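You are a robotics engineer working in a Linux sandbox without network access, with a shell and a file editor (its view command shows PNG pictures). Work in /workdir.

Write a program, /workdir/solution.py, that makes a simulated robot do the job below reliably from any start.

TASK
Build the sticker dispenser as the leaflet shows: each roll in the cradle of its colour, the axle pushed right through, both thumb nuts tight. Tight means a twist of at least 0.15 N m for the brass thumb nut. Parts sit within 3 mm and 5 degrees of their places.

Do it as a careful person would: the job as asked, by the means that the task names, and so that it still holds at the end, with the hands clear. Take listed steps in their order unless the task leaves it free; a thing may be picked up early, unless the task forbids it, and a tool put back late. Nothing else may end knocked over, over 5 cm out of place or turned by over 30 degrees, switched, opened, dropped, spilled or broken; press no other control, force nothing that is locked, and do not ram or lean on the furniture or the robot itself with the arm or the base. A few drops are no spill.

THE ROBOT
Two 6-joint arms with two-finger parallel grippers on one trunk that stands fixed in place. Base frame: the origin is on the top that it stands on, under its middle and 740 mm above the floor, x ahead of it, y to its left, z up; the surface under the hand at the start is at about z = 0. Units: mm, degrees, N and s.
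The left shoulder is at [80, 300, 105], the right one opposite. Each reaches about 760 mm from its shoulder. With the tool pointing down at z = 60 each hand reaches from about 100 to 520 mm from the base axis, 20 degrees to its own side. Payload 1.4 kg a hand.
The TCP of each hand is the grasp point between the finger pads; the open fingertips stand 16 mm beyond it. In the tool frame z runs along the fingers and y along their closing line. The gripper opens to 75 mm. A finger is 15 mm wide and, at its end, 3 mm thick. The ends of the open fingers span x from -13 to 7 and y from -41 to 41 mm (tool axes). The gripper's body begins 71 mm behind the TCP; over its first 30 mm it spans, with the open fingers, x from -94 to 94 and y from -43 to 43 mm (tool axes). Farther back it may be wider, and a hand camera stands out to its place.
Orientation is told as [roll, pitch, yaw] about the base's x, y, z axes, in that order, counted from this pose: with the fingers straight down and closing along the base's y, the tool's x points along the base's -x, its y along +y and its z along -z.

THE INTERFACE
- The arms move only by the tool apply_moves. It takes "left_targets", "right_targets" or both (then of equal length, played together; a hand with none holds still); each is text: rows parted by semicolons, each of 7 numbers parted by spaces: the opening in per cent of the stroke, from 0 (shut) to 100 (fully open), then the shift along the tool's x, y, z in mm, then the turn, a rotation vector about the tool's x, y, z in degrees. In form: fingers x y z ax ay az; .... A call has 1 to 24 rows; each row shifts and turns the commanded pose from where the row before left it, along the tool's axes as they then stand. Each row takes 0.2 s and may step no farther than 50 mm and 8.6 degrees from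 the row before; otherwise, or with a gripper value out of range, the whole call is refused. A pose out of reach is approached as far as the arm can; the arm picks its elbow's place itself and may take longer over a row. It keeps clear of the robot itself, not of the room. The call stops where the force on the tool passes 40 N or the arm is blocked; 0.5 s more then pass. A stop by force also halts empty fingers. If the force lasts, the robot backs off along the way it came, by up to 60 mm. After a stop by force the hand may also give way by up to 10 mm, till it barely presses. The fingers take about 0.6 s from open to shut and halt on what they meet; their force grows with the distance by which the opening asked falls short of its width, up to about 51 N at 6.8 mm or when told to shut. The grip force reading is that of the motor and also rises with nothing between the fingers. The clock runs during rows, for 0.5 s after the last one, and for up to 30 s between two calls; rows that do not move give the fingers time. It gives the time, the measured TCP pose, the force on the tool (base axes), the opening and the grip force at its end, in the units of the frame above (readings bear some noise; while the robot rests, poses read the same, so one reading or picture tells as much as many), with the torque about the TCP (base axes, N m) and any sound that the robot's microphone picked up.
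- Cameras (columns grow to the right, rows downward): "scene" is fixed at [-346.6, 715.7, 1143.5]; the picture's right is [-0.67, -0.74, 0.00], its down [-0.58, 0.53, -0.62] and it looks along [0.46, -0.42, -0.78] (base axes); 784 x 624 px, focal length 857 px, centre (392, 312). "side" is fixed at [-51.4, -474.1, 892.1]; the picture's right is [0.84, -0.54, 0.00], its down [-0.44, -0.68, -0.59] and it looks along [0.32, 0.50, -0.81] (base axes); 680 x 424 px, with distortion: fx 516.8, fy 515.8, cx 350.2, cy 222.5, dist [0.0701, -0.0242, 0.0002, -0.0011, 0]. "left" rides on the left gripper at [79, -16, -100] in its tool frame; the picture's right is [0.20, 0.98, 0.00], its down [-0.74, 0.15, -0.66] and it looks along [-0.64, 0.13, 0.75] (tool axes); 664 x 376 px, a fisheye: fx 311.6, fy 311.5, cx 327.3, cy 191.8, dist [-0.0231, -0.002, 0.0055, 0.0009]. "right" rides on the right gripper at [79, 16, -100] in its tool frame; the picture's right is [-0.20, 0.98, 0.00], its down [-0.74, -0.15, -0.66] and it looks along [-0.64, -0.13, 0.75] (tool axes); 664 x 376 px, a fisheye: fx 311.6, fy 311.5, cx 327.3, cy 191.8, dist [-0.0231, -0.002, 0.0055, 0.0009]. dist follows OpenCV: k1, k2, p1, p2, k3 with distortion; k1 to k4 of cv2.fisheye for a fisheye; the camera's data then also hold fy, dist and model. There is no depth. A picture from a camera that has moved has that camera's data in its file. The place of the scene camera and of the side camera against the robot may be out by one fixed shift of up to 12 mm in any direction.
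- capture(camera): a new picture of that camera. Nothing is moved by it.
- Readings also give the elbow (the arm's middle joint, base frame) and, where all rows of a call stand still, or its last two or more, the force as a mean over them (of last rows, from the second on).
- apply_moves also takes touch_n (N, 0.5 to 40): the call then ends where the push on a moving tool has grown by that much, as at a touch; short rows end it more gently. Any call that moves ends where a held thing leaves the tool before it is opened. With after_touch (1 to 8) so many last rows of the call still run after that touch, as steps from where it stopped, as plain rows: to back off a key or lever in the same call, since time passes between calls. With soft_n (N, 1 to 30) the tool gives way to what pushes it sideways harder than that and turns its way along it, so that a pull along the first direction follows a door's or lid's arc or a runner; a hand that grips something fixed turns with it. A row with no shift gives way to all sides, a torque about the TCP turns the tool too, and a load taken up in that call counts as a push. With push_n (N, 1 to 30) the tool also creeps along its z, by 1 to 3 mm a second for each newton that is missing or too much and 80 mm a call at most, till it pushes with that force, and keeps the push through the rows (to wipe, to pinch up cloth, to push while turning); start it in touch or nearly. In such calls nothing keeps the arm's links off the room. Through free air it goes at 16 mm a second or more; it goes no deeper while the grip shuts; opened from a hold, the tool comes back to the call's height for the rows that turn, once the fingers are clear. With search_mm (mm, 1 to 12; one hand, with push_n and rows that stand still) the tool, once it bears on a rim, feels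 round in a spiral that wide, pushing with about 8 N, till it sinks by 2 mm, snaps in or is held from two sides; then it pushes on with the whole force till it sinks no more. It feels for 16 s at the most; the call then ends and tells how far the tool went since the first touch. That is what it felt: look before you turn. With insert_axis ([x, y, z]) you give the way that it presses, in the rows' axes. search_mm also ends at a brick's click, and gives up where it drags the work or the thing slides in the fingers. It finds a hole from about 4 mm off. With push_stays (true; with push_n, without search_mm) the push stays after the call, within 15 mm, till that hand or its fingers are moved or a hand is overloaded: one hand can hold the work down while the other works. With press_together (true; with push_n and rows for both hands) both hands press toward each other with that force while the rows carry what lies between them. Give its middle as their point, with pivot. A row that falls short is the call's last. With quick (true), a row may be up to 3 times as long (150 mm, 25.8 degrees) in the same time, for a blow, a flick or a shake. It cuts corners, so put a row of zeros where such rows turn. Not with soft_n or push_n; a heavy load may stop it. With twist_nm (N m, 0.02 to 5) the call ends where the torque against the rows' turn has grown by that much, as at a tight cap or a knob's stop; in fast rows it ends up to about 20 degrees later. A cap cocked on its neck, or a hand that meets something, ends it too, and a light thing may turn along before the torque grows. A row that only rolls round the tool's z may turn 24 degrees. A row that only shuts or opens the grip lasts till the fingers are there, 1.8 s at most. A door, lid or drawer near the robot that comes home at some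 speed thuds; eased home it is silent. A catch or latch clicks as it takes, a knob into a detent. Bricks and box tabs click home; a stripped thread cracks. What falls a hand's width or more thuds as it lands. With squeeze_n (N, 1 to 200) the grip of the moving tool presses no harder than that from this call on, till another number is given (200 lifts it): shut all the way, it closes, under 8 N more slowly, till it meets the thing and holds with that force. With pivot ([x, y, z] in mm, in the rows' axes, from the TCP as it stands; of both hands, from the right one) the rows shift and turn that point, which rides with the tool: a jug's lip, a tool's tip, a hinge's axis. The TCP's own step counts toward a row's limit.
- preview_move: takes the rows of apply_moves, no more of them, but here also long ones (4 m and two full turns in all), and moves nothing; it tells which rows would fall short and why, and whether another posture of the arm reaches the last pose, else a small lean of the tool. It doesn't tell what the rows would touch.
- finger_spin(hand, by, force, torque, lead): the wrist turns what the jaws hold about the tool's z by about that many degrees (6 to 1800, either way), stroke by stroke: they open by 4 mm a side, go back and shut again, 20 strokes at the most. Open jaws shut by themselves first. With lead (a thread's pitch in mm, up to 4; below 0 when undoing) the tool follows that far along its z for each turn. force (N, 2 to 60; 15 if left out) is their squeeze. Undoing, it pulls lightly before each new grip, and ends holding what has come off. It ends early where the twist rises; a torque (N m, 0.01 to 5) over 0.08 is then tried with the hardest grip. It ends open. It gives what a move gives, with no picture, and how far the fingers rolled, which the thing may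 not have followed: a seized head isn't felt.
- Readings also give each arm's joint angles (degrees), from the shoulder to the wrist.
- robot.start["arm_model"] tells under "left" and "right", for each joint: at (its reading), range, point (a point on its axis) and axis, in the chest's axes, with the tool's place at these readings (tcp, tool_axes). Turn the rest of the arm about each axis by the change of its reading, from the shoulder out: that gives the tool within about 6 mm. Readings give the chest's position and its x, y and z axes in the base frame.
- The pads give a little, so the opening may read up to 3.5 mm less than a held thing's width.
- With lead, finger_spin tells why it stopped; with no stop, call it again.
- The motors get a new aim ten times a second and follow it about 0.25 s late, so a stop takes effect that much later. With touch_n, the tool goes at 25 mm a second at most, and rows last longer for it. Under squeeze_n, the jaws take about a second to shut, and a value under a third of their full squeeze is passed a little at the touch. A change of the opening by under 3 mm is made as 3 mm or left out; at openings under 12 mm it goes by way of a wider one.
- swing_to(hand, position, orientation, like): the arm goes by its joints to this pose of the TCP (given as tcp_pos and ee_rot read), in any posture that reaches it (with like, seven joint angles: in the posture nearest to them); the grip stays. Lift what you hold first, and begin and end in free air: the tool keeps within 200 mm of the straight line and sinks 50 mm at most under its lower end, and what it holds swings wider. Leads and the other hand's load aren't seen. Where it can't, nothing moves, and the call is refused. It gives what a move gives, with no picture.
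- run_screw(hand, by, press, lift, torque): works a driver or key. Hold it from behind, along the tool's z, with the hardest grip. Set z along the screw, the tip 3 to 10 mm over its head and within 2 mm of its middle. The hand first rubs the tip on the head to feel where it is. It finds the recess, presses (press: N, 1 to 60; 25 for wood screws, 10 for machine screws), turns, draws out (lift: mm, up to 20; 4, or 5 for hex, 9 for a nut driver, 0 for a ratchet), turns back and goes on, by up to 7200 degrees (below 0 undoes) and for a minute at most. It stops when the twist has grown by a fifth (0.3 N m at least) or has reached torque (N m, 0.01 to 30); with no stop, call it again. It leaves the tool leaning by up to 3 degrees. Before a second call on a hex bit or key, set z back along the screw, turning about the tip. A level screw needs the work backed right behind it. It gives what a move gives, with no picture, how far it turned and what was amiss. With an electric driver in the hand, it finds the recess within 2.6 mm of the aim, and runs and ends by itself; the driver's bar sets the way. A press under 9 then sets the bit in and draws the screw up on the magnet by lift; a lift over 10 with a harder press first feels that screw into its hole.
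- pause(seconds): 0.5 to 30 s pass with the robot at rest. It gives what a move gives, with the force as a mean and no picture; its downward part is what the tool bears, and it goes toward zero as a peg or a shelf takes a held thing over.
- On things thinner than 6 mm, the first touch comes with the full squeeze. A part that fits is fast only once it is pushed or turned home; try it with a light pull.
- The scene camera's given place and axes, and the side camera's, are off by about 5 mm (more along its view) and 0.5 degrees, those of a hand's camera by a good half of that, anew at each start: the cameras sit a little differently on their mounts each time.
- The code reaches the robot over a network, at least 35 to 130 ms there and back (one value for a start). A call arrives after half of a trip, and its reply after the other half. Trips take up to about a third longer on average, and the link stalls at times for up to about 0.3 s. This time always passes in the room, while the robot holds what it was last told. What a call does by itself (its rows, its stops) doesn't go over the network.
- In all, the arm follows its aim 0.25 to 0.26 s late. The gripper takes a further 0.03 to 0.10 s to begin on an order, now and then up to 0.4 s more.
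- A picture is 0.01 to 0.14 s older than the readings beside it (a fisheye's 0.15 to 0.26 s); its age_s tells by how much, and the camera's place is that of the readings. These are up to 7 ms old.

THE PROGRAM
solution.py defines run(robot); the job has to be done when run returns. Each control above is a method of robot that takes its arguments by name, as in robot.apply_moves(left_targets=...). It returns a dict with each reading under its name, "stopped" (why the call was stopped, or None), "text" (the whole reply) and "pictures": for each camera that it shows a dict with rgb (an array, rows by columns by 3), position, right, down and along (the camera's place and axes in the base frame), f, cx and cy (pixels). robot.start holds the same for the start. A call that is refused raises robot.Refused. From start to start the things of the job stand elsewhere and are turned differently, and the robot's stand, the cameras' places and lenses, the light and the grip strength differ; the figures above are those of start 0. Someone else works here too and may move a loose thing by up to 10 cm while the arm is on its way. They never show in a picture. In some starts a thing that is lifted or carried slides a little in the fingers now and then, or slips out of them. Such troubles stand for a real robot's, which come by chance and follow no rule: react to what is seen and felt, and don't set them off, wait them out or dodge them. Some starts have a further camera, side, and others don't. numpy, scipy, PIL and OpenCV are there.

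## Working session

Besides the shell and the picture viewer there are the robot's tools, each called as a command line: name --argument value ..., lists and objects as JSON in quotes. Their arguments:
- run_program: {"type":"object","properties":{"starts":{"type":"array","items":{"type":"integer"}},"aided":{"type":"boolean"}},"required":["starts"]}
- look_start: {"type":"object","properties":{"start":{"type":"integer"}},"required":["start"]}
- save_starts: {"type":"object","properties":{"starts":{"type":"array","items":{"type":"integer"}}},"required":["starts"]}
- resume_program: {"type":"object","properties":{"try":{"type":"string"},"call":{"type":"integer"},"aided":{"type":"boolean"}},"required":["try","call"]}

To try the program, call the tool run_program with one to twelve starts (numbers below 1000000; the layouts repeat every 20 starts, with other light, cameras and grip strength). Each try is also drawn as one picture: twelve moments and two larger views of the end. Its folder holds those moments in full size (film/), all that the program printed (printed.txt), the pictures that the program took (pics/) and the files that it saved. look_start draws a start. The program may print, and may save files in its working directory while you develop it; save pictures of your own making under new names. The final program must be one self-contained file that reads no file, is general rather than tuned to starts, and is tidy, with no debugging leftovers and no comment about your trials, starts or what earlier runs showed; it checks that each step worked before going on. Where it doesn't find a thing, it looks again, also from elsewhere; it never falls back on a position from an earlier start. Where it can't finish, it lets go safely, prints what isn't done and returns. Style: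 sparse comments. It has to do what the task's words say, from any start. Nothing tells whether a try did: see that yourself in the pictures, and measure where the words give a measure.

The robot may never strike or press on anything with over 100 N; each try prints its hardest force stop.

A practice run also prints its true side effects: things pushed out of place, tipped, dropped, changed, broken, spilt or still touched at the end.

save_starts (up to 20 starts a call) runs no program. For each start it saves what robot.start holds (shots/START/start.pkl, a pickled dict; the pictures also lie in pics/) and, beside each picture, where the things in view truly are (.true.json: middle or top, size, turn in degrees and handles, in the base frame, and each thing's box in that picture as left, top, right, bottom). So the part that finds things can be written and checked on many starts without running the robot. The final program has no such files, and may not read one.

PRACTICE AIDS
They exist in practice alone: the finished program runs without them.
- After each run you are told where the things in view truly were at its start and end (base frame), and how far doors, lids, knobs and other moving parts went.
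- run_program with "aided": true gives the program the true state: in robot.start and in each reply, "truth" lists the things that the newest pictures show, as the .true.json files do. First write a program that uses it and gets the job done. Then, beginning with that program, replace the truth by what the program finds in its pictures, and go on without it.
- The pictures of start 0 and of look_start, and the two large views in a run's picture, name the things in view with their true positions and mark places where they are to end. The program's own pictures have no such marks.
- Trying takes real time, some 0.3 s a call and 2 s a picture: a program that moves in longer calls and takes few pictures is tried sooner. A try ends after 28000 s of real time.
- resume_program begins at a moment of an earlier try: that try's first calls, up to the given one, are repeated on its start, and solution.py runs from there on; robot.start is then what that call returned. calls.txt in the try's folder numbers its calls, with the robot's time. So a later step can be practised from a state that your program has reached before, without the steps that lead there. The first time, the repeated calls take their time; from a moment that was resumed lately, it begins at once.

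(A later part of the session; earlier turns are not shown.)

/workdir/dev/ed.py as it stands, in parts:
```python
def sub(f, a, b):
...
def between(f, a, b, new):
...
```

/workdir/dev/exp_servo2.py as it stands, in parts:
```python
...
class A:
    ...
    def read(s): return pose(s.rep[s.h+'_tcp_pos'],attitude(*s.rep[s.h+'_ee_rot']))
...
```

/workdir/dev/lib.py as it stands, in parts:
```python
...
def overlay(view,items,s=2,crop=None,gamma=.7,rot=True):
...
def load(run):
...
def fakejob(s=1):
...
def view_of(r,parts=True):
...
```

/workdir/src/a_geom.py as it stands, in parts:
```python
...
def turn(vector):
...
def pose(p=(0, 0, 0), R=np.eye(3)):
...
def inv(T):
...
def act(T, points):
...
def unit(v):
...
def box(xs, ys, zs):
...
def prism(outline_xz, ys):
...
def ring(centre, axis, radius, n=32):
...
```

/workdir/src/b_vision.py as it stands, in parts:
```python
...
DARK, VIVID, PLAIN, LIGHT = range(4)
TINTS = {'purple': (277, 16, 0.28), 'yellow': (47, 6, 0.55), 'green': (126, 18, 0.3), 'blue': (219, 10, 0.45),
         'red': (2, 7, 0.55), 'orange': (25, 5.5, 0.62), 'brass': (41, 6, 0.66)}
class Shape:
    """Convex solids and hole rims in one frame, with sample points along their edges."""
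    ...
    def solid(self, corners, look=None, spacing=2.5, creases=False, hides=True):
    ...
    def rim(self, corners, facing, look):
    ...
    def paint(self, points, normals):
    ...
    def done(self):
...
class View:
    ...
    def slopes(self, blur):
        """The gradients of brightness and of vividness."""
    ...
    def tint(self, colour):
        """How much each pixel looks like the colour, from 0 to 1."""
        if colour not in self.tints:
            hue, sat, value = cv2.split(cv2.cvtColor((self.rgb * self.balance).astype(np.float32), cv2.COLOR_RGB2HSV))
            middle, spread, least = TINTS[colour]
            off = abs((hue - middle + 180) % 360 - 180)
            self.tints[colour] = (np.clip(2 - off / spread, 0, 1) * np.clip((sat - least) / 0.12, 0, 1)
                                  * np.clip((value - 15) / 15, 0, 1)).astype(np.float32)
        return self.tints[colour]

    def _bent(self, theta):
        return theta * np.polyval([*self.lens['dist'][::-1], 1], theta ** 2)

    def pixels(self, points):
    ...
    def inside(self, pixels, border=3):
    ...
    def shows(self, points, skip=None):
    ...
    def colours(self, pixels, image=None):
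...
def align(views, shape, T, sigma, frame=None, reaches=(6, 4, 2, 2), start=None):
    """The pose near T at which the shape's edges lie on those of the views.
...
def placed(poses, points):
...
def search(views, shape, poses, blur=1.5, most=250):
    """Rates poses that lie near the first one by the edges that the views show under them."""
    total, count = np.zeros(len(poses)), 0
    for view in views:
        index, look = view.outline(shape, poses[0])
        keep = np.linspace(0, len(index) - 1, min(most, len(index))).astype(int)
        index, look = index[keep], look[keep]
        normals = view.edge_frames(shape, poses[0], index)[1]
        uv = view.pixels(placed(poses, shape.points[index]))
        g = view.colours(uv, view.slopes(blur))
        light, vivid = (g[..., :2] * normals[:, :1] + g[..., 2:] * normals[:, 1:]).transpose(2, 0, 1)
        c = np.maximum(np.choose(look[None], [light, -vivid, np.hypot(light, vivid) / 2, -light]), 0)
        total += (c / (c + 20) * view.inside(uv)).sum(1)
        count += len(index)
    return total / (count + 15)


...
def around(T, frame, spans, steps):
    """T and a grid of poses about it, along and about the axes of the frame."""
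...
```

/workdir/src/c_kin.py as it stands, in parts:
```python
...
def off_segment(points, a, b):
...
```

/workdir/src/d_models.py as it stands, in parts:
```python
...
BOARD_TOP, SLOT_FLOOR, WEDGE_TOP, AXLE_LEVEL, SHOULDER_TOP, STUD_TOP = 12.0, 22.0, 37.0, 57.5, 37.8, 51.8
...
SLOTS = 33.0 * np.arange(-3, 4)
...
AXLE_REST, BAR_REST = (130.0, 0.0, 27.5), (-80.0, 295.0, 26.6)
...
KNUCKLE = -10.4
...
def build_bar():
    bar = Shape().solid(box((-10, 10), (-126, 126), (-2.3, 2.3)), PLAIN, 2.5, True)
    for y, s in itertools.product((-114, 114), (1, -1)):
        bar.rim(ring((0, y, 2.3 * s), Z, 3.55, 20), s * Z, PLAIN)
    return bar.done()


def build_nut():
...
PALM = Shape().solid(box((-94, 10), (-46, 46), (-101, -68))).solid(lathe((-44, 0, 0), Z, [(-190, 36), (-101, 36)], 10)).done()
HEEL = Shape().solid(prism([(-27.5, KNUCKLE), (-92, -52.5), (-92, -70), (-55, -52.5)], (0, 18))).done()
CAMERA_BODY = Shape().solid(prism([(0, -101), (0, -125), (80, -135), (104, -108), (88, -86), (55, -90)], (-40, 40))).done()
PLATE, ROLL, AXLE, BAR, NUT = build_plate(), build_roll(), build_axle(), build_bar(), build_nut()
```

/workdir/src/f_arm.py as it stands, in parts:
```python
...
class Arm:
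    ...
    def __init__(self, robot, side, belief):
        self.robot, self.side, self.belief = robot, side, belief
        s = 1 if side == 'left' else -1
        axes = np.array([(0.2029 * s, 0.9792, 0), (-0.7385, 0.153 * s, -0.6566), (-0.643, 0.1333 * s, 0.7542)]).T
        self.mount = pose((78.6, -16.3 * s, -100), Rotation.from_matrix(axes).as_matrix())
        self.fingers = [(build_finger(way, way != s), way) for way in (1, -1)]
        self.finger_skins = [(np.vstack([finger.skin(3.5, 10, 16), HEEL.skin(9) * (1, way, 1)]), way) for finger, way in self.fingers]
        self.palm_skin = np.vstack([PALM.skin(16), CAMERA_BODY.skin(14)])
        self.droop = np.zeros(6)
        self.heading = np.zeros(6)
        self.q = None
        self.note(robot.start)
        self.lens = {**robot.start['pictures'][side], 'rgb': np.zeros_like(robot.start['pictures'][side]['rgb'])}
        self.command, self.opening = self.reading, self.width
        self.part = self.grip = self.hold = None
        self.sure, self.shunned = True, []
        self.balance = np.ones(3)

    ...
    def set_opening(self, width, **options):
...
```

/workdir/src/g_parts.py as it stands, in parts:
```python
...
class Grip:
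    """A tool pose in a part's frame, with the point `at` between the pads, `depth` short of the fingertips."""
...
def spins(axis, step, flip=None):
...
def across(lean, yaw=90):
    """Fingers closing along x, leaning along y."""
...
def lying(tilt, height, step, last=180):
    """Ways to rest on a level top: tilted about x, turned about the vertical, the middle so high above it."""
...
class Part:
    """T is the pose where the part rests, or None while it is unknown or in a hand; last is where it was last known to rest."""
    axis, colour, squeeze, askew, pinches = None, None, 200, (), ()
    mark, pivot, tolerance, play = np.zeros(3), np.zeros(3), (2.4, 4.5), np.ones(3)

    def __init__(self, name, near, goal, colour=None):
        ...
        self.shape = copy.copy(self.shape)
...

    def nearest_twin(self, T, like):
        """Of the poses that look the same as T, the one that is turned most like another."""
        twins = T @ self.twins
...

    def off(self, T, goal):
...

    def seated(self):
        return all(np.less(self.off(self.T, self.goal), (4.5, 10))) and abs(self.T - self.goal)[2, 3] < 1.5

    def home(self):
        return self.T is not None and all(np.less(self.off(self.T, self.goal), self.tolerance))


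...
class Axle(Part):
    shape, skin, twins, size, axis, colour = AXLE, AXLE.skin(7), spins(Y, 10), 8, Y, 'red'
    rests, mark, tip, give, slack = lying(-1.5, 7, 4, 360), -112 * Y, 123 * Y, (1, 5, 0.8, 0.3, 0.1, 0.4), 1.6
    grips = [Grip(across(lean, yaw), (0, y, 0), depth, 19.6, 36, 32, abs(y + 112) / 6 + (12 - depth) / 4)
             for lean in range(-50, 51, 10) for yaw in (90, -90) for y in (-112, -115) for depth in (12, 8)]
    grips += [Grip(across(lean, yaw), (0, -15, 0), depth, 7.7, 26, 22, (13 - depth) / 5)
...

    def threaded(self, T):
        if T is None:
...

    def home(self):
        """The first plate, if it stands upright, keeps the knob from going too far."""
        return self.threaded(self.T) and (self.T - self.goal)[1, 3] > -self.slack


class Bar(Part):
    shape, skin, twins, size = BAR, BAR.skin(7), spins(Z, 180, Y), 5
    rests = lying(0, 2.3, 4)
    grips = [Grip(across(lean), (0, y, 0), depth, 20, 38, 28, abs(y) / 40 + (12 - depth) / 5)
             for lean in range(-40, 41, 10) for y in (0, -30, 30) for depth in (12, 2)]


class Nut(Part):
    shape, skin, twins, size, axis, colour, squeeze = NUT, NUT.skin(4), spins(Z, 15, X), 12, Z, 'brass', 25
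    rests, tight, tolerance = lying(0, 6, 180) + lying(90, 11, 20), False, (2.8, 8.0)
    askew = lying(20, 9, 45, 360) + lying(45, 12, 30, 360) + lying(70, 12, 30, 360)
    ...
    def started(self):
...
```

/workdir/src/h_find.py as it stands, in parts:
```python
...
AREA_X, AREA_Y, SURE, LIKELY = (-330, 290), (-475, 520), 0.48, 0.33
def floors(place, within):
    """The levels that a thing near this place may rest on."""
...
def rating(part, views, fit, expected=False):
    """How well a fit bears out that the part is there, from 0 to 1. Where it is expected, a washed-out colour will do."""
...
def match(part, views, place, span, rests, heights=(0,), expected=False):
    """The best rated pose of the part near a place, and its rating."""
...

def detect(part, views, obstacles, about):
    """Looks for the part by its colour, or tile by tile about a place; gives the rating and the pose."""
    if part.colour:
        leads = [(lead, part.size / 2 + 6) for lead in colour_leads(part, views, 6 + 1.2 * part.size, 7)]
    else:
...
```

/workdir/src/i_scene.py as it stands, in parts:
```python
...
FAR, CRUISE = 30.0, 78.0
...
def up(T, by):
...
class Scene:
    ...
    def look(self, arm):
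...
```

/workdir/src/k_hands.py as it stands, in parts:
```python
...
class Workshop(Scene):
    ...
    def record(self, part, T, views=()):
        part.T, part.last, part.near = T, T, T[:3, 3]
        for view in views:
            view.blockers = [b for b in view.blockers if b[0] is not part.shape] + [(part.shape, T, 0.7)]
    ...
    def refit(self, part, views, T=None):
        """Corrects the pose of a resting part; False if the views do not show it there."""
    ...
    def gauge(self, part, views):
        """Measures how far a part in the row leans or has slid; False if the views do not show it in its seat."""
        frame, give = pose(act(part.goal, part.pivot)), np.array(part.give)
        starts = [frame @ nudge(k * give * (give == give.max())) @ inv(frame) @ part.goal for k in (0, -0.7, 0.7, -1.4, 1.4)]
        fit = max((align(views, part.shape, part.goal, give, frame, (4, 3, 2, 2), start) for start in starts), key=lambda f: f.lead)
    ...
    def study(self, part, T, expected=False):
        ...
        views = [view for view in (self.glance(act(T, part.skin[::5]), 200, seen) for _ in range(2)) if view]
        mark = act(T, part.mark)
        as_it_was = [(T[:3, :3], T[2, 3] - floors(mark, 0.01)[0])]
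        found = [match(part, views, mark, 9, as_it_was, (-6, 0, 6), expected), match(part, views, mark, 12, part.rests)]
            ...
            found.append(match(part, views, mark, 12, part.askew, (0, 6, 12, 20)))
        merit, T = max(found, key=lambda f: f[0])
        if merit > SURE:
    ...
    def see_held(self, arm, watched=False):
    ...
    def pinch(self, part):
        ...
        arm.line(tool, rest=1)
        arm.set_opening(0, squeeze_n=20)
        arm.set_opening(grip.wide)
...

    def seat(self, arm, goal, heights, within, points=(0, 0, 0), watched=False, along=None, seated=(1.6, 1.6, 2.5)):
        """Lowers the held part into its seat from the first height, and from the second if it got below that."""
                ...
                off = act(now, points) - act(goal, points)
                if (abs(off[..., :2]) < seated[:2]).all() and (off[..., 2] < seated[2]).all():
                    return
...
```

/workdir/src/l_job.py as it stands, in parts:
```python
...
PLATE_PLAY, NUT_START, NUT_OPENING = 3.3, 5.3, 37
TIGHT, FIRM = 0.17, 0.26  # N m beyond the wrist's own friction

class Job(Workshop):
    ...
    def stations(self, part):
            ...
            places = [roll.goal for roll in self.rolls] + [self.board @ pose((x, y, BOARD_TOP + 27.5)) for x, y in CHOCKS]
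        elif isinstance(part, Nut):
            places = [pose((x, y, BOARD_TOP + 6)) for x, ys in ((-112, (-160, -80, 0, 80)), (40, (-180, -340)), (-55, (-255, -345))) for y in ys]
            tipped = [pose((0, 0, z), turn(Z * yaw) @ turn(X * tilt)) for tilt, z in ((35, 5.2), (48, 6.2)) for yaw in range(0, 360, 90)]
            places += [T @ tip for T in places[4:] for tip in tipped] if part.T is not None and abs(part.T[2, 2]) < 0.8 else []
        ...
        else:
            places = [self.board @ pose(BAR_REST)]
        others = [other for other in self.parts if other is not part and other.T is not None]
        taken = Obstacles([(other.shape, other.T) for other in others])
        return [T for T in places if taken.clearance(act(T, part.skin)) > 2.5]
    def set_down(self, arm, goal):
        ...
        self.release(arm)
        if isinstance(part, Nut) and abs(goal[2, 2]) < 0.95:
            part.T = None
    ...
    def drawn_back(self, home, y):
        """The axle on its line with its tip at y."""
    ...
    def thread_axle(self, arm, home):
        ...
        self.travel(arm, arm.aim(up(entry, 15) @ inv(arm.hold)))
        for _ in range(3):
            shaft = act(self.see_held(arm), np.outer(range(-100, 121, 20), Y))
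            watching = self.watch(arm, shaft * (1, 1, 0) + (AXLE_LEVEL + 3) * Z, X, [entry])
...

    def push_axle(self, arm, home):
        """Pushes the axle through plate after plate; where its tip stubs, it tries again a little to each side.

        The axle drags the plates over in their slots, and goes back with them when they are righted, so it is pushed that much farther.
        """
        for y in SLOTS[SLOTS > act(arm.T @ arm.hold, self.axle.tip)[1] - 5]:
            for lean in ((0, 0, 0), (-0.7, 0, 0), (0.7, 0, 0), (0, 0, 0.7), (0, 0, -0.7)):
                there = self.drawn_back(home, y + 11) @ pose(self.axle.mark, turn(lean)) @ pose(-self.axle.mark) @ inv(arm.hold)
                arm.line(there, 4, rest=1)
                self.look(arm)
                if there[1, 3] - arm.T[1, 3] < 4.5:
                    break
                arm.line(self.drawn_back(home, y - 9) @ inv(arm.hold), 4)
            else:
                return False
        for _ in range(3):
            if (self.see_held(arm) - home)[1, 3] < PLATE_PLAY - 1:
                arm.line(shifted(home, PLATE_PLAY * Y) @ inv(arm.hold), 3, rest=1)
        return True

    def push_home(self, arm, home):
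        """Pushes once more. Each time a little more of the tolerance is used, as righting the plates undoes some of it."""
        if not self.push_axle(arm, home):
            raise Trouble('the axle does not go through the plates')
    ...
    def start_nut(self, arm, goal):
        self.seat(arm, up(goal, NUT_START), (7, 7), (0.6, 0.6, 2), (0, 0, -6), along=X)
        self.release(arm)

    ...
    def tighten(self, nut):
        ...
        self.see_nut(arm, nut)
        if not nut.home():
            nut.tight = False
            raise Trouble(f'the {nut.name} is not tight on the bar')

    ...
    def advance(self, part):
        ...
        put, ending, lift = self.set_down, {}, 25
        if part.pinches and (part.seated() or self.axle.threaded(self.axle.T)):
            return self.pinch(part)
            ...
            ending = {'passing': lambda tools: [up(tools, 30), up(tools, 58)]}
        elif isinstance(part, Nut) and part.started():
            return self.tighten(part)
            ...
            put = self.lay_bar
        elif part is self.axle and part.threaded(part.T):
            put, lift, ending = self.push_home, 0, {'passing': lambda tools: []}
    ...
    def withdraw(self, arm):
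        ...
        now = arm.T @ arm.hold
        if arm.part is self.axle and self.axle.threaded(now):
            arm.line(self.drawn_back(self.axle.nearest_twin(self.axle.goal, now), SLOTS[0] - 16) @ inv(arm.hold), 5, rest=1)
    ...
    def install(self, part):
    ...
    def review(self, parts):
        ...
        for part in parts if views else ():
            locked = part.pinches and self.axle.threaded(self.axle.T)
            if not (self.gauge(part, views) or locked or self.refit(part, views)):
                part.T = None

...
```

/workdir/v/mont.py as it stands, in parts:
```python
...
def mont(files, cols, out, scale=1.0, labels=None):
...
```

View /workdir/v/m.png

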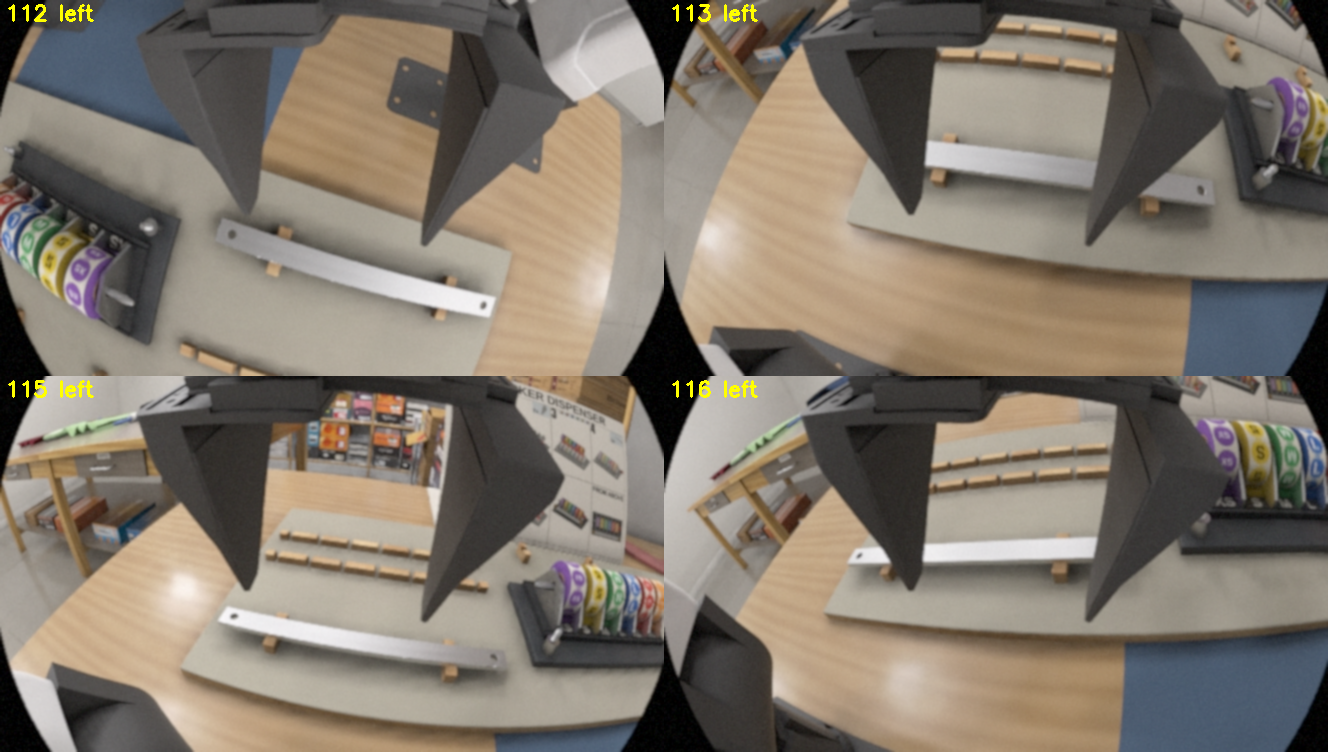

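```bash
cd /workdir; cp -r src v/src_bak_026; cat dev/ed.py; cat src/a_geom.py | sed -n 1,89p | grep -nE "^def |^import|^from"; cat > /tmp/e1.py <<'E'
exec(open('/workdir/dev/ed.py').read())
# search in chunks, steel tint
sub('b_vision.py', """        uv = view.pixels(placed(poses, shape.points[index]))
        g = view.colours(uv, view.slopes(blur))
        light, vivid = (g[..., :2] * normals[:, :1] + g[..., 2:] * normals[:, 1:]).transpose(2, 0, 1)
        c = np.maximum(np.choose(look[None], [light, -vivid, np.hypot(light, vivid) / 2, -light]), 0)
        total += (c / (c + 20) * view.inside(uv)).sum(1)
""", """        for first in range(0, len(poses), 2000):
            uv = view.pixels(placed(poses[first:first + 2000], shape.points[index]))
            g = view.colours(uv, view.slopes(blur))
            light, vivid = (g[..., :2] * normals[:, :1] + g[..., 2:] * normals[:, 1:]).transpose(2, 0, 1)
            c = np.maximum(np.choose(look[None], [light, -vivid, np.hypot(light, vivid) / 2, -light]), 0)
            total[first:first + 2000] += (c / (c + 20) * view.inside(uv)).sum(1)
""")
between('b_vision.py', "        if colour not in self.tints:\n", "        return self.tints[colour]", """        if colour not in self.tints:
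            rgb = (self.rgb * self.balance).astype(np.float32)
            hue, sat, value = cv2.split(cv2.cvtColor(rgb, cv2.COLOR_RGB2HSV))
            if colour == 'steel':
                warmth = (rgb[..., 0] - rgb[..., 2]) / (rgb.mean(2) + 1)
                marks = (0.13 - warmth) / 0.03, (0.3 - sat) / 0.06, (value - 80) / 30
            else:
                middle, spread, least = TINTS[colour]
                marks = 2 - abs((hue - middle + 180) % 360 - 180) / spread, (sat - least) / 0.12, (value - 15) / 15
            self.tints[colour] = np.clip(marks, 0, 1).prod(0).astype(np.float32)
""")
sub('d_models.py', """HEEL = Shape().solid(prism([(-27.5, KNUCKLE), (-92, -52.5), (-92, -70), (-55, -52.5)], (0, 18))).done()
""", """HEEL = np.array([(x, y, z) for x, z in ((-50, -33), (-60, -41), (-70, -46), (-81, -50), (-92, -52.5), (-92, -64)) for y in (1, 9, 17)])
""")
sub('f_arm.py', "HEEL.skin(9) * (1, way, 1)", "HEEL * (1, way, 1)")
sub('d_models.py', """        bar.rim(ring((0, y, 2.3 * s), Z, 3.55, 20), s * Z, PLAIN)
""", """        bar.rim(ring((0, y, 2.3 * s), Z, 3.55, 20), s * Z, PLAIN)
    for side in (10 * X, -10 * X, 2.3 * Z, -2.3 * Z):
        bar.paint(side + np.outer(range(-105, 106, 15), Y), side)
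""")
sub('h_find.py', """def detect(part, views, obstacles, about):
    \"\"\"Looks for the part by its colour, or tile by tile about a place; gives the rating and the pose.\"\"\"
    if part.colour:
""", """def trace(bar, views, about):
    \"\"\"Finds the bar, however it lies, as a line of places that have its colour in the last two views.\"\"\"
    cloud = about * (1, 1, 0) + box(np.arange(-180, 181, 3), np.arange(-180, 181, 3), np.arange(3, 60, 4))
    for view in views[-2:]:
        cloud = cloud[view.colours(view.pixels(cloud), view.tint(bar.colour)) > 0.5]
        cloud = cloud[view.shows(cloud)]
    best, dice = (0.0, None), np.random.default_rng(0)
    for _ in range(3):
        if len(cloud) < 30 or not views or best[0] > 1.3 * SURE:
            break
        on_line = max((off_segment(cloud, *dice.choice(cloud, 2, replace=False)) < 11 for _ in range(200)), key=np.sum)
        middle = cloud[on_line].mean(0)
        along = np.linalg.svd(cloud[on_line] - middle, full_matrices=False)[2][0]
        line = middle + np.outer(np.arange(-250, 251, 2), along)
        votes = sum((view.colours(view.pixels(line), view.tint(bar.colour)) - 0.5) * view.shows(line) for view in views)
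        side = unit(np.cross(along, Z))
        flat = pose(line[np.convolve(votes, np.ones(126), 'same').argmax()], np.c_[side, along, np.cross(side, along)])
        for roll, odds in ((0, 1), (90, 0.95), (30, 0.8), (60, 0.8), (120, 0.8), (150, 0.8)):
            poses = around(flat @ pose(R=turn(Y * roll)), flat, (6, 4, 8, 2, 0, 1), (1.5, 4, 2, 1, 1, 1))
            T = poses[search(views, bar.shape, poses, 1.2, 100).argmax()]
            fit = align(views, bar.shape, T, (3, 4, 3, 2, 4, 2), T, (4, 3, 2, 2))
            best = max(best, (odds * rating(bar, views, fit), fit.T), key=lambda found: found[0])
        cloud = cloud[~on_line]
    return best


def detect(part, views, obstacles, about):
    \"\"\"Looks for the part by its colour, or tile by tile about a place; gives the rating and the pose.\"\"\"
    if isinstance(part, Bar):
        return trace(part, views, about)
    if part.colour:
""")
between('g_parts.py', "class Bar(Part):", "class Nut(Part):", """class Bar(Part):
    shape, skin, twins, colour = BAR, BAR.skin(7), spins(Z, 180, Y), 'steel'
    grips = [Grip(across(lean), (0, y, 0), depth, 20, 38, 28, abs(y) / 40 + (12 - depth) / 5)
             for lean in range(-40, 41, 10) for y in (0, -30, 30) for depth in (12, 2)]
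    grips += [Grip(turn(Y * 90) @ across(lean), (0, 0, 0), 2, 4.6, 24, 22, 1.0) for lean in range(-40, 41, 10)]


""")
sub('g_parts.py', """    axis, colour, squeeze, askew, pinches = None, None, 200, (), ()
""", """    axis, colour, squeeze, rests, askew, pinches, slips = None, None, 200, (), (), (), (0, -0.7, 0.7, -1.4, 1.4)
""")
sub('g_parts.py', """    def seated(self):
        return all(np.less(self.off(self.T, self.goal), (4.5, 10))) and abs(self.T - self.goal)[2, 3] < 1.5
""", """    def in_row(self, T):
        return bool(self.pinches) and all(np.less(self.off(T, self.goal), (4.5, 10))) and abs(T - self.goal)[2, 3] < 1.5

    def at_rest(self, T):
        return T
""")
between('g_parts.py', "    def threaded(self, T):", "    def home(self):\n        \"\"\"The first", """    def knob_on_line(self, T):
        x, y, z = act(T, self.mark)
        return SLOTS[0] - 235 < y < SLOTS[0] and np.hypot(x, z - AXLE_LEVEL) < 12

    def in_row(self, T):
        if T is None:
            return False
        x, y, z = act(T, self.tip)
        return self.knob_on_line(T) or SLOTS[0] - 3 < y < SLOTS[-1] + 40 and np.hypot(x, z - AXLE_LEVEL) < 16 and T[1, 1] > 0.98

    def at_rest(self, T):
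        \"\"\"Only the plates can hold the knob on the row's line, and they hide the shaft.\"\"\"
        return pose(act(T, self.mark) - self.mark, self.nearest_twin(self.goal, T)[:3, :3]) if self.knob_on_line(T) else T

""")
sub('g_parts.py', "return self.threaded(self.T) and", "return self.in_row(self.T) and")
sub('g_parts.py', """0.3, 0.1, 0.4), 1.6
""", """0.3, 0.1, 0.4), 1.6
    slips = np.arange(1.4, -8, -0.7)
""")
sub('g_parts.py', "rests, tight, tolerance = lying(0, 6, 180) + lying(90, 11, 20), False, (2.8, 8.0)", "rests, tolerance, caught, tight = lying(0, 6, 180) + lying(90, 11, 20), (2.8, 8.0), False, False")
sub('k_hands.py', """        part.T, part.last, part.near = T, T, T[:3, 3]
""", """        T = part.at_rest(T)
        part.T, part.last, part.near = T, T, T[:3, 3]
""")
sub('k_hands.py', "for k in (0, -0.7, 0.7, -1.4, 1.4)]", "for k in part.slips]")
between('k_hands.py', "        mark = act(T, part.mark)\n", "        merit, T = max(found", """        if part.in_row(T) and views and self.gauge(part, views):
            return True
        mark = act(T, part.mark)
        as_it_was = [(T[:3, :3], T[2, 3] - floors(mark, 0.01)[0])]
        found = [match(part, views, mark, 9, as_it_was, (-6, 0, 6), expected), match(part, views, mark, 12, part.rests)]
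        if isinstance(part, Bar):
            found.append(trace(part, views, mark))
        elif max(merit for merit, _ in found) < 1.3 * SURE:
            found.append(match(part, views, mark, 12, part.askew, (0, 6, 12, 20)))
""")
sub('k_hands.py', "arm.set_opening(0, squeeze_n=20)", "arm.set_opening(0, squeeze_n=7)")
sub('k_hands.py', "along=None, seated=(1.6, 1.6, 2.5)):", "along=None, seated=(1.6, 1.6, 2.5), sunk=FAR):")
sub('k_hands.py', "if (abs(off[..., :2]) < seated[:2]).all() and (off[..., 2] < seated[2]).all():", "if (abs(off[..., :2]) < seated[:2]).all() and -sunk < off[..., 2].max() < seated[2]:")
sub('l_job.py', """            places = [self.board @ pose(BAR_REST)]
""", """            places = [self.board @ pose(BAR_REST)]
            places += [places[0] @ pose(7.2 * Z, turn(Y * tilt)) for tilt in (-55, 55)] if part.T is not None and abs(part.T[2, 2]) < 0.8 else []
""")
sub('l_job.py', "if isinstance(part, Nut) and abs(goal[2, 2]) < 0.95:", "if abs(goal[2, 2]) < 0.95 and isinstance(part, (Nut, Bar)):")
between('l_job.py', "    def push_axle(self, arm, home):", "        for _ in range(3):\n            if (self.see_held(arm) - home)", """    def push_axle(self, arm, home):
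        \"\"\"Pushes the axle through in steps too short to tip it in the fingers; where it stubs, tries a little to each side.

        The axle drags the plates over in their slots, and goes back with them when they are righted, so it is pushed that much farther.
        \"\"\"
        y, stubs = act(arm.T @ arm.hold, self.axle.tip)[1], []
        for step in itertools.count(1):
            y += 5.5
            tries = sum(abs(y - stub) < 17 for stub in stubs)
            if tries >= len(PROBES):
                return False
            if y > SLOTS[-1] + 16:
                break
            there = self.drawn_back(home, y) @ pose(self.axle.mark, turn(PROBES[tries])) @ pose(-self.axle.mark) @ inv(arm.hold)
            arm.line(there, 4, rest=1)
            if step % 4 == 0:
                self.look(arm)
            lag = there[1, 3] - arm.T[1, 3]
            if lag > 4.5:
                stubs.append(y - lag)
                y = stubs[-1] - 17
                arm.line(self.drawn_back(home, y) @ inv(arm.hold), 4)
""")
sub('l_job.py', "TIGHT, FIRM = 0.17", "PROBES = ((0, 0, 0), (-0.7, 0, 0), (0.7, 0, 0), (0, 0, 0.7), (0, 0, -0.7))\nTIGHT, FIRM = 0.17")
sub('l_job.py', """        self.seat(arm, up(goal, NUT_START), (7, 7), (0.6, 0.6, 2), (0, 0, -6), along=X)
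""", """        \"\"\"Sets the nut on the start of the thread; one that sinks farther has missed it.\"\"\"
        self.seat(arm, up(goal, NUT_START), (7, 7), (0.6, 0.6, 2), (0, 0, -6), along=X, seated=(1.6, 1.6, 1.6), sunk=1.5)
        arm.part.caught = True
""")
sub('l_job.py', """        if not nut.home():
            nut.tight = False
""", """        if not nut.home():
            nut.tight, nut.caught = False, max(twists) > TIGHT or (nut.T - nut.goal)[2, 3] > 3
""")
sub('l_job.py', "if part.pinches and (part.seated() or self.axle.threaded(self.axle.T)):", "if part.pinches and (part.in_row(part.T) or self.axle.in_row(self.axle.last)):")
sub('l_job.py', "elif isinstance(part, Nut) and part.started():", "elif isinstance(part, Nut) and part.started() and part.caught:")
sub('l_job.py', "part is self.axle and part.threaded(part.T)", "part is self.axle and part.in_row(part.T)")
sub('l_job.py', "self.axle.threaded(now)", "self.axle.in_row(now)")
sub('l_job.py', """            locked = part.pinches and self.axle.threaded(self.axle.T)
            if not (self.gauge(part, views) or locked or self.refit(part, views)):
""", """            locked = part.pinches and self.axle.in_row(self.axle.last)
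            if not (self.gauge(part, views) or locked or part.T is None or self.refit(part, views)):
""")
E
python /tmp/e1.py; grep -n "threaded\|seated()" src/*.py; ./mk.sh
```

```text
def sub(f, a, b):
    s=open('/workdir/src/'+f).read()
    assert s.count(a)==1, (f,a,s.count(a))
    open('/workdir/src/'+f,'w').write(s.replace(a,b))
def between(f, a, b, new):
    s=open('/workdir/src/'+f).read()
    i=s.index(a); j=s.index(b,i) if b else len(s)
    open('/workdir/src/'+f,'w').write(s[:i]+new+s[j:])
1:import contextlib
2:import copy
3:import heapq
4:import itertools
6:import cv2
7:import numpy as np
8:from scipy.spatial import ConvexHull
9:from scipy.spatial.transform import Rotation
16:def turn(vector):
20:def turn_of(R):
24:def pose(p=(0, 0, 0), R=np.eye(3)):
30:def inv(T):
34:def act(T, points):
38:def shifted(T, by):
42:def nudge(step):
46:def gap(A, B):
51:def moved(T, step):
55:def norm(v):
59:def unit(v):
63:def angle(a, b):
67:def poses_of(points, rotations):
74:def box(xs, ys, zs):
78:def prism(outline_xz, ys):
82:def ring(centre, axis, radius, n=32):
88:def lathe(centre, axis, profile, n=32):
2291 solution.py
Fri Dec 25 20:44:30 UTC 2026
```

```bash
cd /workdir; export OMP_NUM_THREADS=1; cat > /tmp/e2.py <<'E'
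exec(open('/workdir/dev/ed.py').read())
sub('g_parts.py', "rests, tolerance, caught, tight =", "rests, tolerance, runs_free, tight =")
sub('l_job.py', "        arm.part.caught = True\n", "")
sub('l_job.py', "nut.tight, nut.caught = False, max(twists) > TIGHT or (nut.T - nut.goal)[2, 3] > 3", "nut.tight, nut.runs_free = False, max(twists) < TIGHT and (nut.T - nut.goal)[2, 3] < 3")
sub('l_job.py', "part.started() and part.caught:", "part.started() and not part.runs_free:")
sub('l_job.py', """        elif isinstance(part, Nut):
            put, ending""", """        elif isinstance(part, Nut):
            part.runs_free = False
            put, ending""")
E
python /tmp/e2.py; cat > dev/t_bar.py <<'E'
exec(open('/workdir/dev/lib.py').read())
j=fakejob(); ims=[]
for run,sets in (('026_start65',[(136,137),(138,),(139,140),(138,141),(142,143)]),('019_start56',[(112,),(113,114),(112,115),(116,117)])):
    L=load(run)
    for ns in sets:
        vs=[view_of(L[n]) for n in ns]
        for v in vs: v.blockers=[b for b in v.blockers if b[0] is not v.items.get('peel bar',(0,))[0]]
        t=time.time(); m,T=trace(j.bar,vs,np.array([-80,280,60.]))
        print(run,ns,f'{m:.2f}',*((T[:3,3],T[:3,1],T[:3,2]) if T is not None else ()),f'{time.time()-t:.1f}s')
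        if T is not None: ims.append(overlay(vs[-1],[(j.bar.shape,T)],.7))
mont(ims,3,'/workdir/v/m.png',1)
E
python dev/t_bar.py
```

```text
026_start65 (136, 137) 0.63 [-72.09 298.25  34.13] [0.02 1.   0.  ] [ 1.   -0.02  0.01] 2.0s
026_start65 (138,) 0.66 [-54.57 307.86  11.14] [-0.03 -1.    0.03] [-0.87  0.01 -0.5 ] 0.6s
026_start65 (139, 140) 0.25 [-69.27 341.48  37.82] [ 0.02 -1.    0.05] [-1.   -0.01  0.02] 1.1s
026_start65 (138, 141) 0.65 [-73.1  297.68  34.81] [0.02 1.   0.01] [ 1.   -0.02 -0.07] 1.1s
026_start65 (142, 143) 0.10 [-59.87 331.2  -36.15] [-0.05 -0.63  0.77] [-0.57 -0.62 -0.54] 0.8s
019_start56 (112,) 0.79 [-81.85 292.13  35.78] [-0.    1.   -0.04] [-0.01  0.04  1.  ] 0.7s
019_start56 (113, 114) 0.70 [-81.6  295.32  26.92] [ 0. -1. -0.] [-0. -0.  1.] 1.1s
019_start56 (112, 115) 0.79 [-81.14 295.08  26.51] [ 0. -1.  0.] [-0.  0.  1.] 1.1s
019_start56 (116, 117) 0.45 [-80.25 238.48  25.72] [ 0.14 -0.98 -0.14] [ 0.02 -0.14  0.99] 2.8s
```

View /workdir/v/m.png

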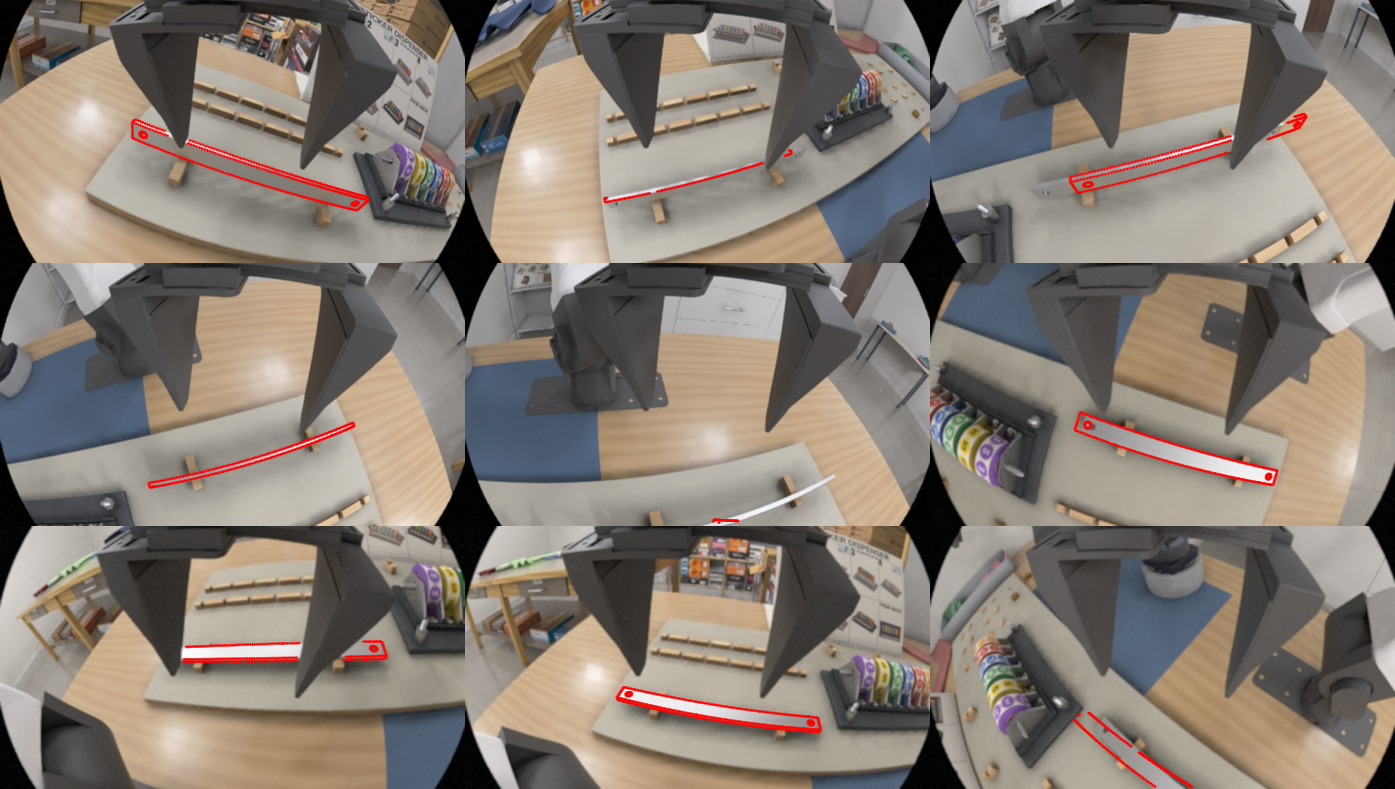

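```bash
cd /workdir; export OMP_NUM_THREADS=1; cat > /tmp/e2.py <<'E'
exec(open('/workdir/dev/ed.py').read())
between('h_find.py', "        line = middle + np.outer(np.arange(-250", "            best = max(best, (odds", """        side = unit(np.cross(along, Z))
        flat = pose(middle, np.c_[side, along, np.cross(side, along)])
        for roll, odds in ((0, 1), (90, 0.95), (30, 0.8), (60, 0.8), (120, 0.8), (150, 0.8)):
            T = flat @ pose(R=turn(Y * roll))
            for spans in ((6, 0, 9, 3, 0, 2), (0, 90, 0, 0, 0, 0), (3, 6, 3, 1, 0, 1), (0, 30, 0, 0, 0, 0)):
                poses = around(T, T @ pose(R=turn(-Y * roll)), spans, (1.5, 1.5, 1.5, 1, 1, 1))
                T = poses[search(views, bar.shape, poses, 1.2, 150).argmax()]
                fit = align(views, bar.shape, T, (3, 4, 3, 2, 4, 2), T, (3, 2, 2))
                T = fit.T
""")
E
python /tmp/e2.py; python dev/t_bar.py
```

```text
026_start65 (136, 137) 0.63 [-72.09 298.27  34.14] [-0.02 -1.   -0.  ] [-1.    0.02 -0.01] 2.7s
026_start65 (138,) 0.68 [-58.31 307.1   10.44] [-0.03 -1.    0.01] [-0.99  0.02 -0.15] 1.4s
026_start65 (139, 140) 0.63 [-71.55 298.05  34.42] [-0.02 -1.   -0.  ] [-1.    0.02 -0.06] 2.7s
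026_start65 (138, 141) 0.65 [-73.11 297.76  34.77] [0.02 1.   0.01] [ 1.   -0.02 -0.07] 2.8s
026_start65 (142, 143) 0.17 [-68.11 274.79  38.13] [-0.13 -0.66  0.74] [-0.89 -0.25 -0.38] 2.7s
019_start56 (112,) 0.95 [-81.2  295.66  27.08] [-0.    1.   -0.01] [-0.03  0.01  1.  ] 1.6s
019_start56 (113, 114) 0.70 [-81.57 295.15  26.88] [ 0.01 -1.   -0.  ] [-0. -0.  1.] 2.8s
019_start56 (112, 115) 0.79 [-81.14 295.08  26.51] [ 0. -1.  0.] [-0.  0.  1.] 2.9s
019_start56 (116, 117) 0.45 [-79.17 232.49  24.65] [ 0.12 -0.98 -0.13] [ 0.01 -0.13  0.99] 7.5s
```

```bash
cd /workdir; export OMP_NUM_THREADS=1; cat dev/resume.py; cat dev/e3.py; cat mk.sh; cat > dev/e4.py <<'E'
def experiment(self):
    self.bar.last = pose((-80, 295, 55))
    self.install(self.bar)
    self.install(self.nuts[0])
E
python dev/resume.py 026_start65 136 dev/e4.py
```

```text
"""python dev/resume.py RUN (PIC | 'PLAN axle') [experiment file]: builds solution.py that resumes there; prints the call."""
import sys, base64, zlib, re
exec(open('/workdir/dev/lib.py').read())
run, at = sys.argv[1], sys.argv[2]
text = open(f'/workdir/runs/{run}/printed.txt').read()
if not at.isdigit():
    at = re.findall(r'\] pic (\d+) ', text[:text.index(at)])[-1]
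n = int(at)
log = load(run)
b = Belief()
first = log[min(log)]
boot = first.get('boot')
if boot:
    b.kit, b.x, b.P = boot
else:
    k = [float(v) for v in re.findall(r'^kit \[(.*)\]', text, re.M)[-1].split()]
    b.kit = pose((k[0], k[1], 0))
qs, board = {}, np.eye(4)
for m in sorted(log):
    r = log[m]
    if m > n: break
    if r['side'] in qs: b.drift(r['side'], abs(r['q'] - qs[r['side']]))
    qs[r['side']] = r['q']
    if 'board' not in r or re.search(rf'\] pic {m} .*NOT LOCATED', text): continue
    step = gap(np.eye(4), r['board'] @ inv(board)); board = r['board']
    if abs(step).max() > 0.01: b.unsettle(step)
    b.learn(r['side'], r['q'], r['tool'], np.diag([.25, .25, .3, .07, .07, .07]) ** 2)
r = log[n]
parts = {name: T for name, _, T in r['items']}
parts.update({name: T for name, _, T in r['fits']})
arms = {}
for side in ('left', 'right'):
    q = [x for m, x in sorted(log.items()) if x['side'] == side and (m <= n or boot)]
    q = ([x for x in q if x['n'] <= n] or q or [None])[-1]
    arms[side] = dict(mount=q['mount'], balance=q['balance'], lens=q['lens']) if q else first['arms'][side]
state = dict(kit=b.kit, x=b.x, P=b.P, board=board, parts=parts, arms=arms)
calls = [l.split() for l in open(f'/workdir/runs/{run}/calls.txt')]
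caps = [c for c in calls if c[3] == 'capture']
call = r.get('call') or int(caps[n - 1][0])
src = ''.join(open(f).read() for f in sorted(glob.glob('/workdir/src/[a-z]_*.py')))
def plain(v):
    if isinstance(v, dict): return '{' + ', '.join(f'{k!r}: {plain(x)}' for k, x in v.items()) + '}'
    if isinstance(v, np.ndarray): return f'np.array({v.tolist()!r})'
    return repr(v.item() if isinstance(v, np.generic) else v)
src += f'\nBOOT = {plain(state)}\nCALL0 = {call}\n' + (open(sys.argv[3]).read() if len(sys.argv) > 3 else '')
open('/workdir/solution.py', 'w').write(src)
print('try', run, 'call', call, 'pic', n, 't', r['t'], [' '.join(c) for c in calls if c[0] == str(call)])

def experiment(self):
    for a in self.arms: self.park(a)
    nut = self.nuts[1]
    grips = [Grip(attitude(0, lean, 0), (0, 0, 0), 2.5, 22, 30, 29) for lean in (-90, -80, -70, -60, 60, 70, 80)]
    grips += [Grip(turn(X * 90), (0, 0, 0), -3, 12, 20, 20)]
    for pos in ((-152.3, -351.6, 10.9), (-164.8, -357.9, 11)):
      nut.T = pose(pos, turn(Y * 90)); obstacles = self.obstacles(without=nut)
      for arm in self.arms:
        r = Reach(self, arm, nut, nut.T, True, obstacles, grips=grips)
        for k, g in zip(*np.nonzero(np.isfinite(r.costs))):
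            q = r.qs[0, k, g]; tool = r.places[k] @ grips[g].T
            pts, berth = arm.skin(grips[g].wide)
            room = obstacles.clearance(act(tool, pts), berth)
            own = own_room(arm.side, q)
            if room > -1.5 and own > -30:
                t = Arm.preview(arm, [q])
                print('OPT', pos[0], arm.side, g, 'z', tool[:3, 2], 'x', tool[:3, 0], f'room {room:.1f} own {own:.0f} sp {spare(q):.0f}', 'OK' if 'fall short' not in t else t[t.find('(row'):][:120].replace('\n', ' '), 'ANOTHER' * ('another posture' in t))
#!/bin/bash
# mk.sh final | mk.sh [SKIP tuple]
cd /workdir
if [ "$1" = final ]; then cat src/[a-y]_*.py > solution.py; else cat src/[a-z]_*.py > solution.py
  [ -n "$1" ] && sed -i "s/^SKIP = ()/SKIP = $1/" solution.py; fi
python -m pyflakes solution.py 2>/dev/null | head; python -c "import ast;ast.parse(open('solution.py').read())"; wc -l solution.py; date
try 026_start65 call 504 pic 136 t 883.7 ['504 883.9 s capture']
```

resume_program --try "026_start65" --call 504

```text
start 65: the program ran to its end; ended at 2128 s after 742 calls; force stops 0; side effects: none; picture: runs/027_start65/film.png
truly, at the start (base frame, mm): divider plate middle [390.0, 540.0, 36.0], turned 0.0 degrees; divider plate middle [390.0, 501.0, 36.0], turned 0.0 degrees; divider plate middle [390.0, 462.0, 36.0], turned 0.0 degrees; divider plate middle [390.0, 423.0, 36.0], turned 0.0 degrees; divider plate middle [390.0, 384.0, 36.0], turned 0.0 degrees; divider plate middle [390.0, 345.0, 36.0], turned 0.0 degrees; divider plate middle [390.0, 306.0, 36.0], turned 0.0 degrees; purple sticker roll middle [431.0, -205.0, 40.0], turned 71.0 degrees; yellow sticker roll middle [315.0, -85.0, 40.0], turned -90.0 degrees;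 green sticker roll middle [391.0, -293.0, 40.0], turned 123.0 degrees; blue sticker roll middle [437.0, -56.0, 40.0], turned -24.0 degrees; red sticker roll middle [270.0, -284.0, 40.0], turned -17.0 degrees; orange sticker roll middle [325.0, -225.0, 40.0], turned -1.0 degrees; steel axle middle [460.0, 130.0, 28.0], turned -90.0 degrees; peel bar middle [250.0, 425.0, 27.0], turned -90.0 degrees; brass thumb nut middle [230.0, -130.0, 18.0], turned -90.0 degrees
truly, at the end (base frame, mm): divider plate middle [330.0, 229.0, 46.0], turned 0.0 degrees; divider plate middle [330.0, 197.0, 46.0], turned 0.0 degrees; divider plate middle [330.0, 163.0, 46.0], turned 0.0 degrees; divider plate middle [330.0, 131.0, 46.0], turned 0.0 degrees; divider plate middle [330.0, 97.0, 46.0], turned 0.0 degrees; divider plate middle [330.0, 64.0, 46.0], turned 0.0 degrees; divider plate middle [330.0, 31.0, 46.0], turned 0.0 degrees; purple sticker roll middle [330.0, 214.0, 58.0], turned 90.0 degrees; yellow sticker roll middle [329.0, 179.0, 58.0], turned -90.0 degrees; green sticker roll middle [329.0, 149.0, 58.0], turned -90.0 degrees; blue sticker roll middle [329.0, 115.0, 58.0], turned -90.0 degrees; red sticker roll middle [329.0, 82.0, 58.0], turned 90.0 degrees; orange sticker roll middle [330.0, 49.0, 58.0], turned 90.0 degrees; steel axle middle [331.0, 130.0, 57.0], turned -90.0 degrees; peel bar middle [267.0, 131.0, 40.0], turned -90.0 degrees; brass thumb nut middle [268.0, 244.0, 49.0], turned 147.0 degrees
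```

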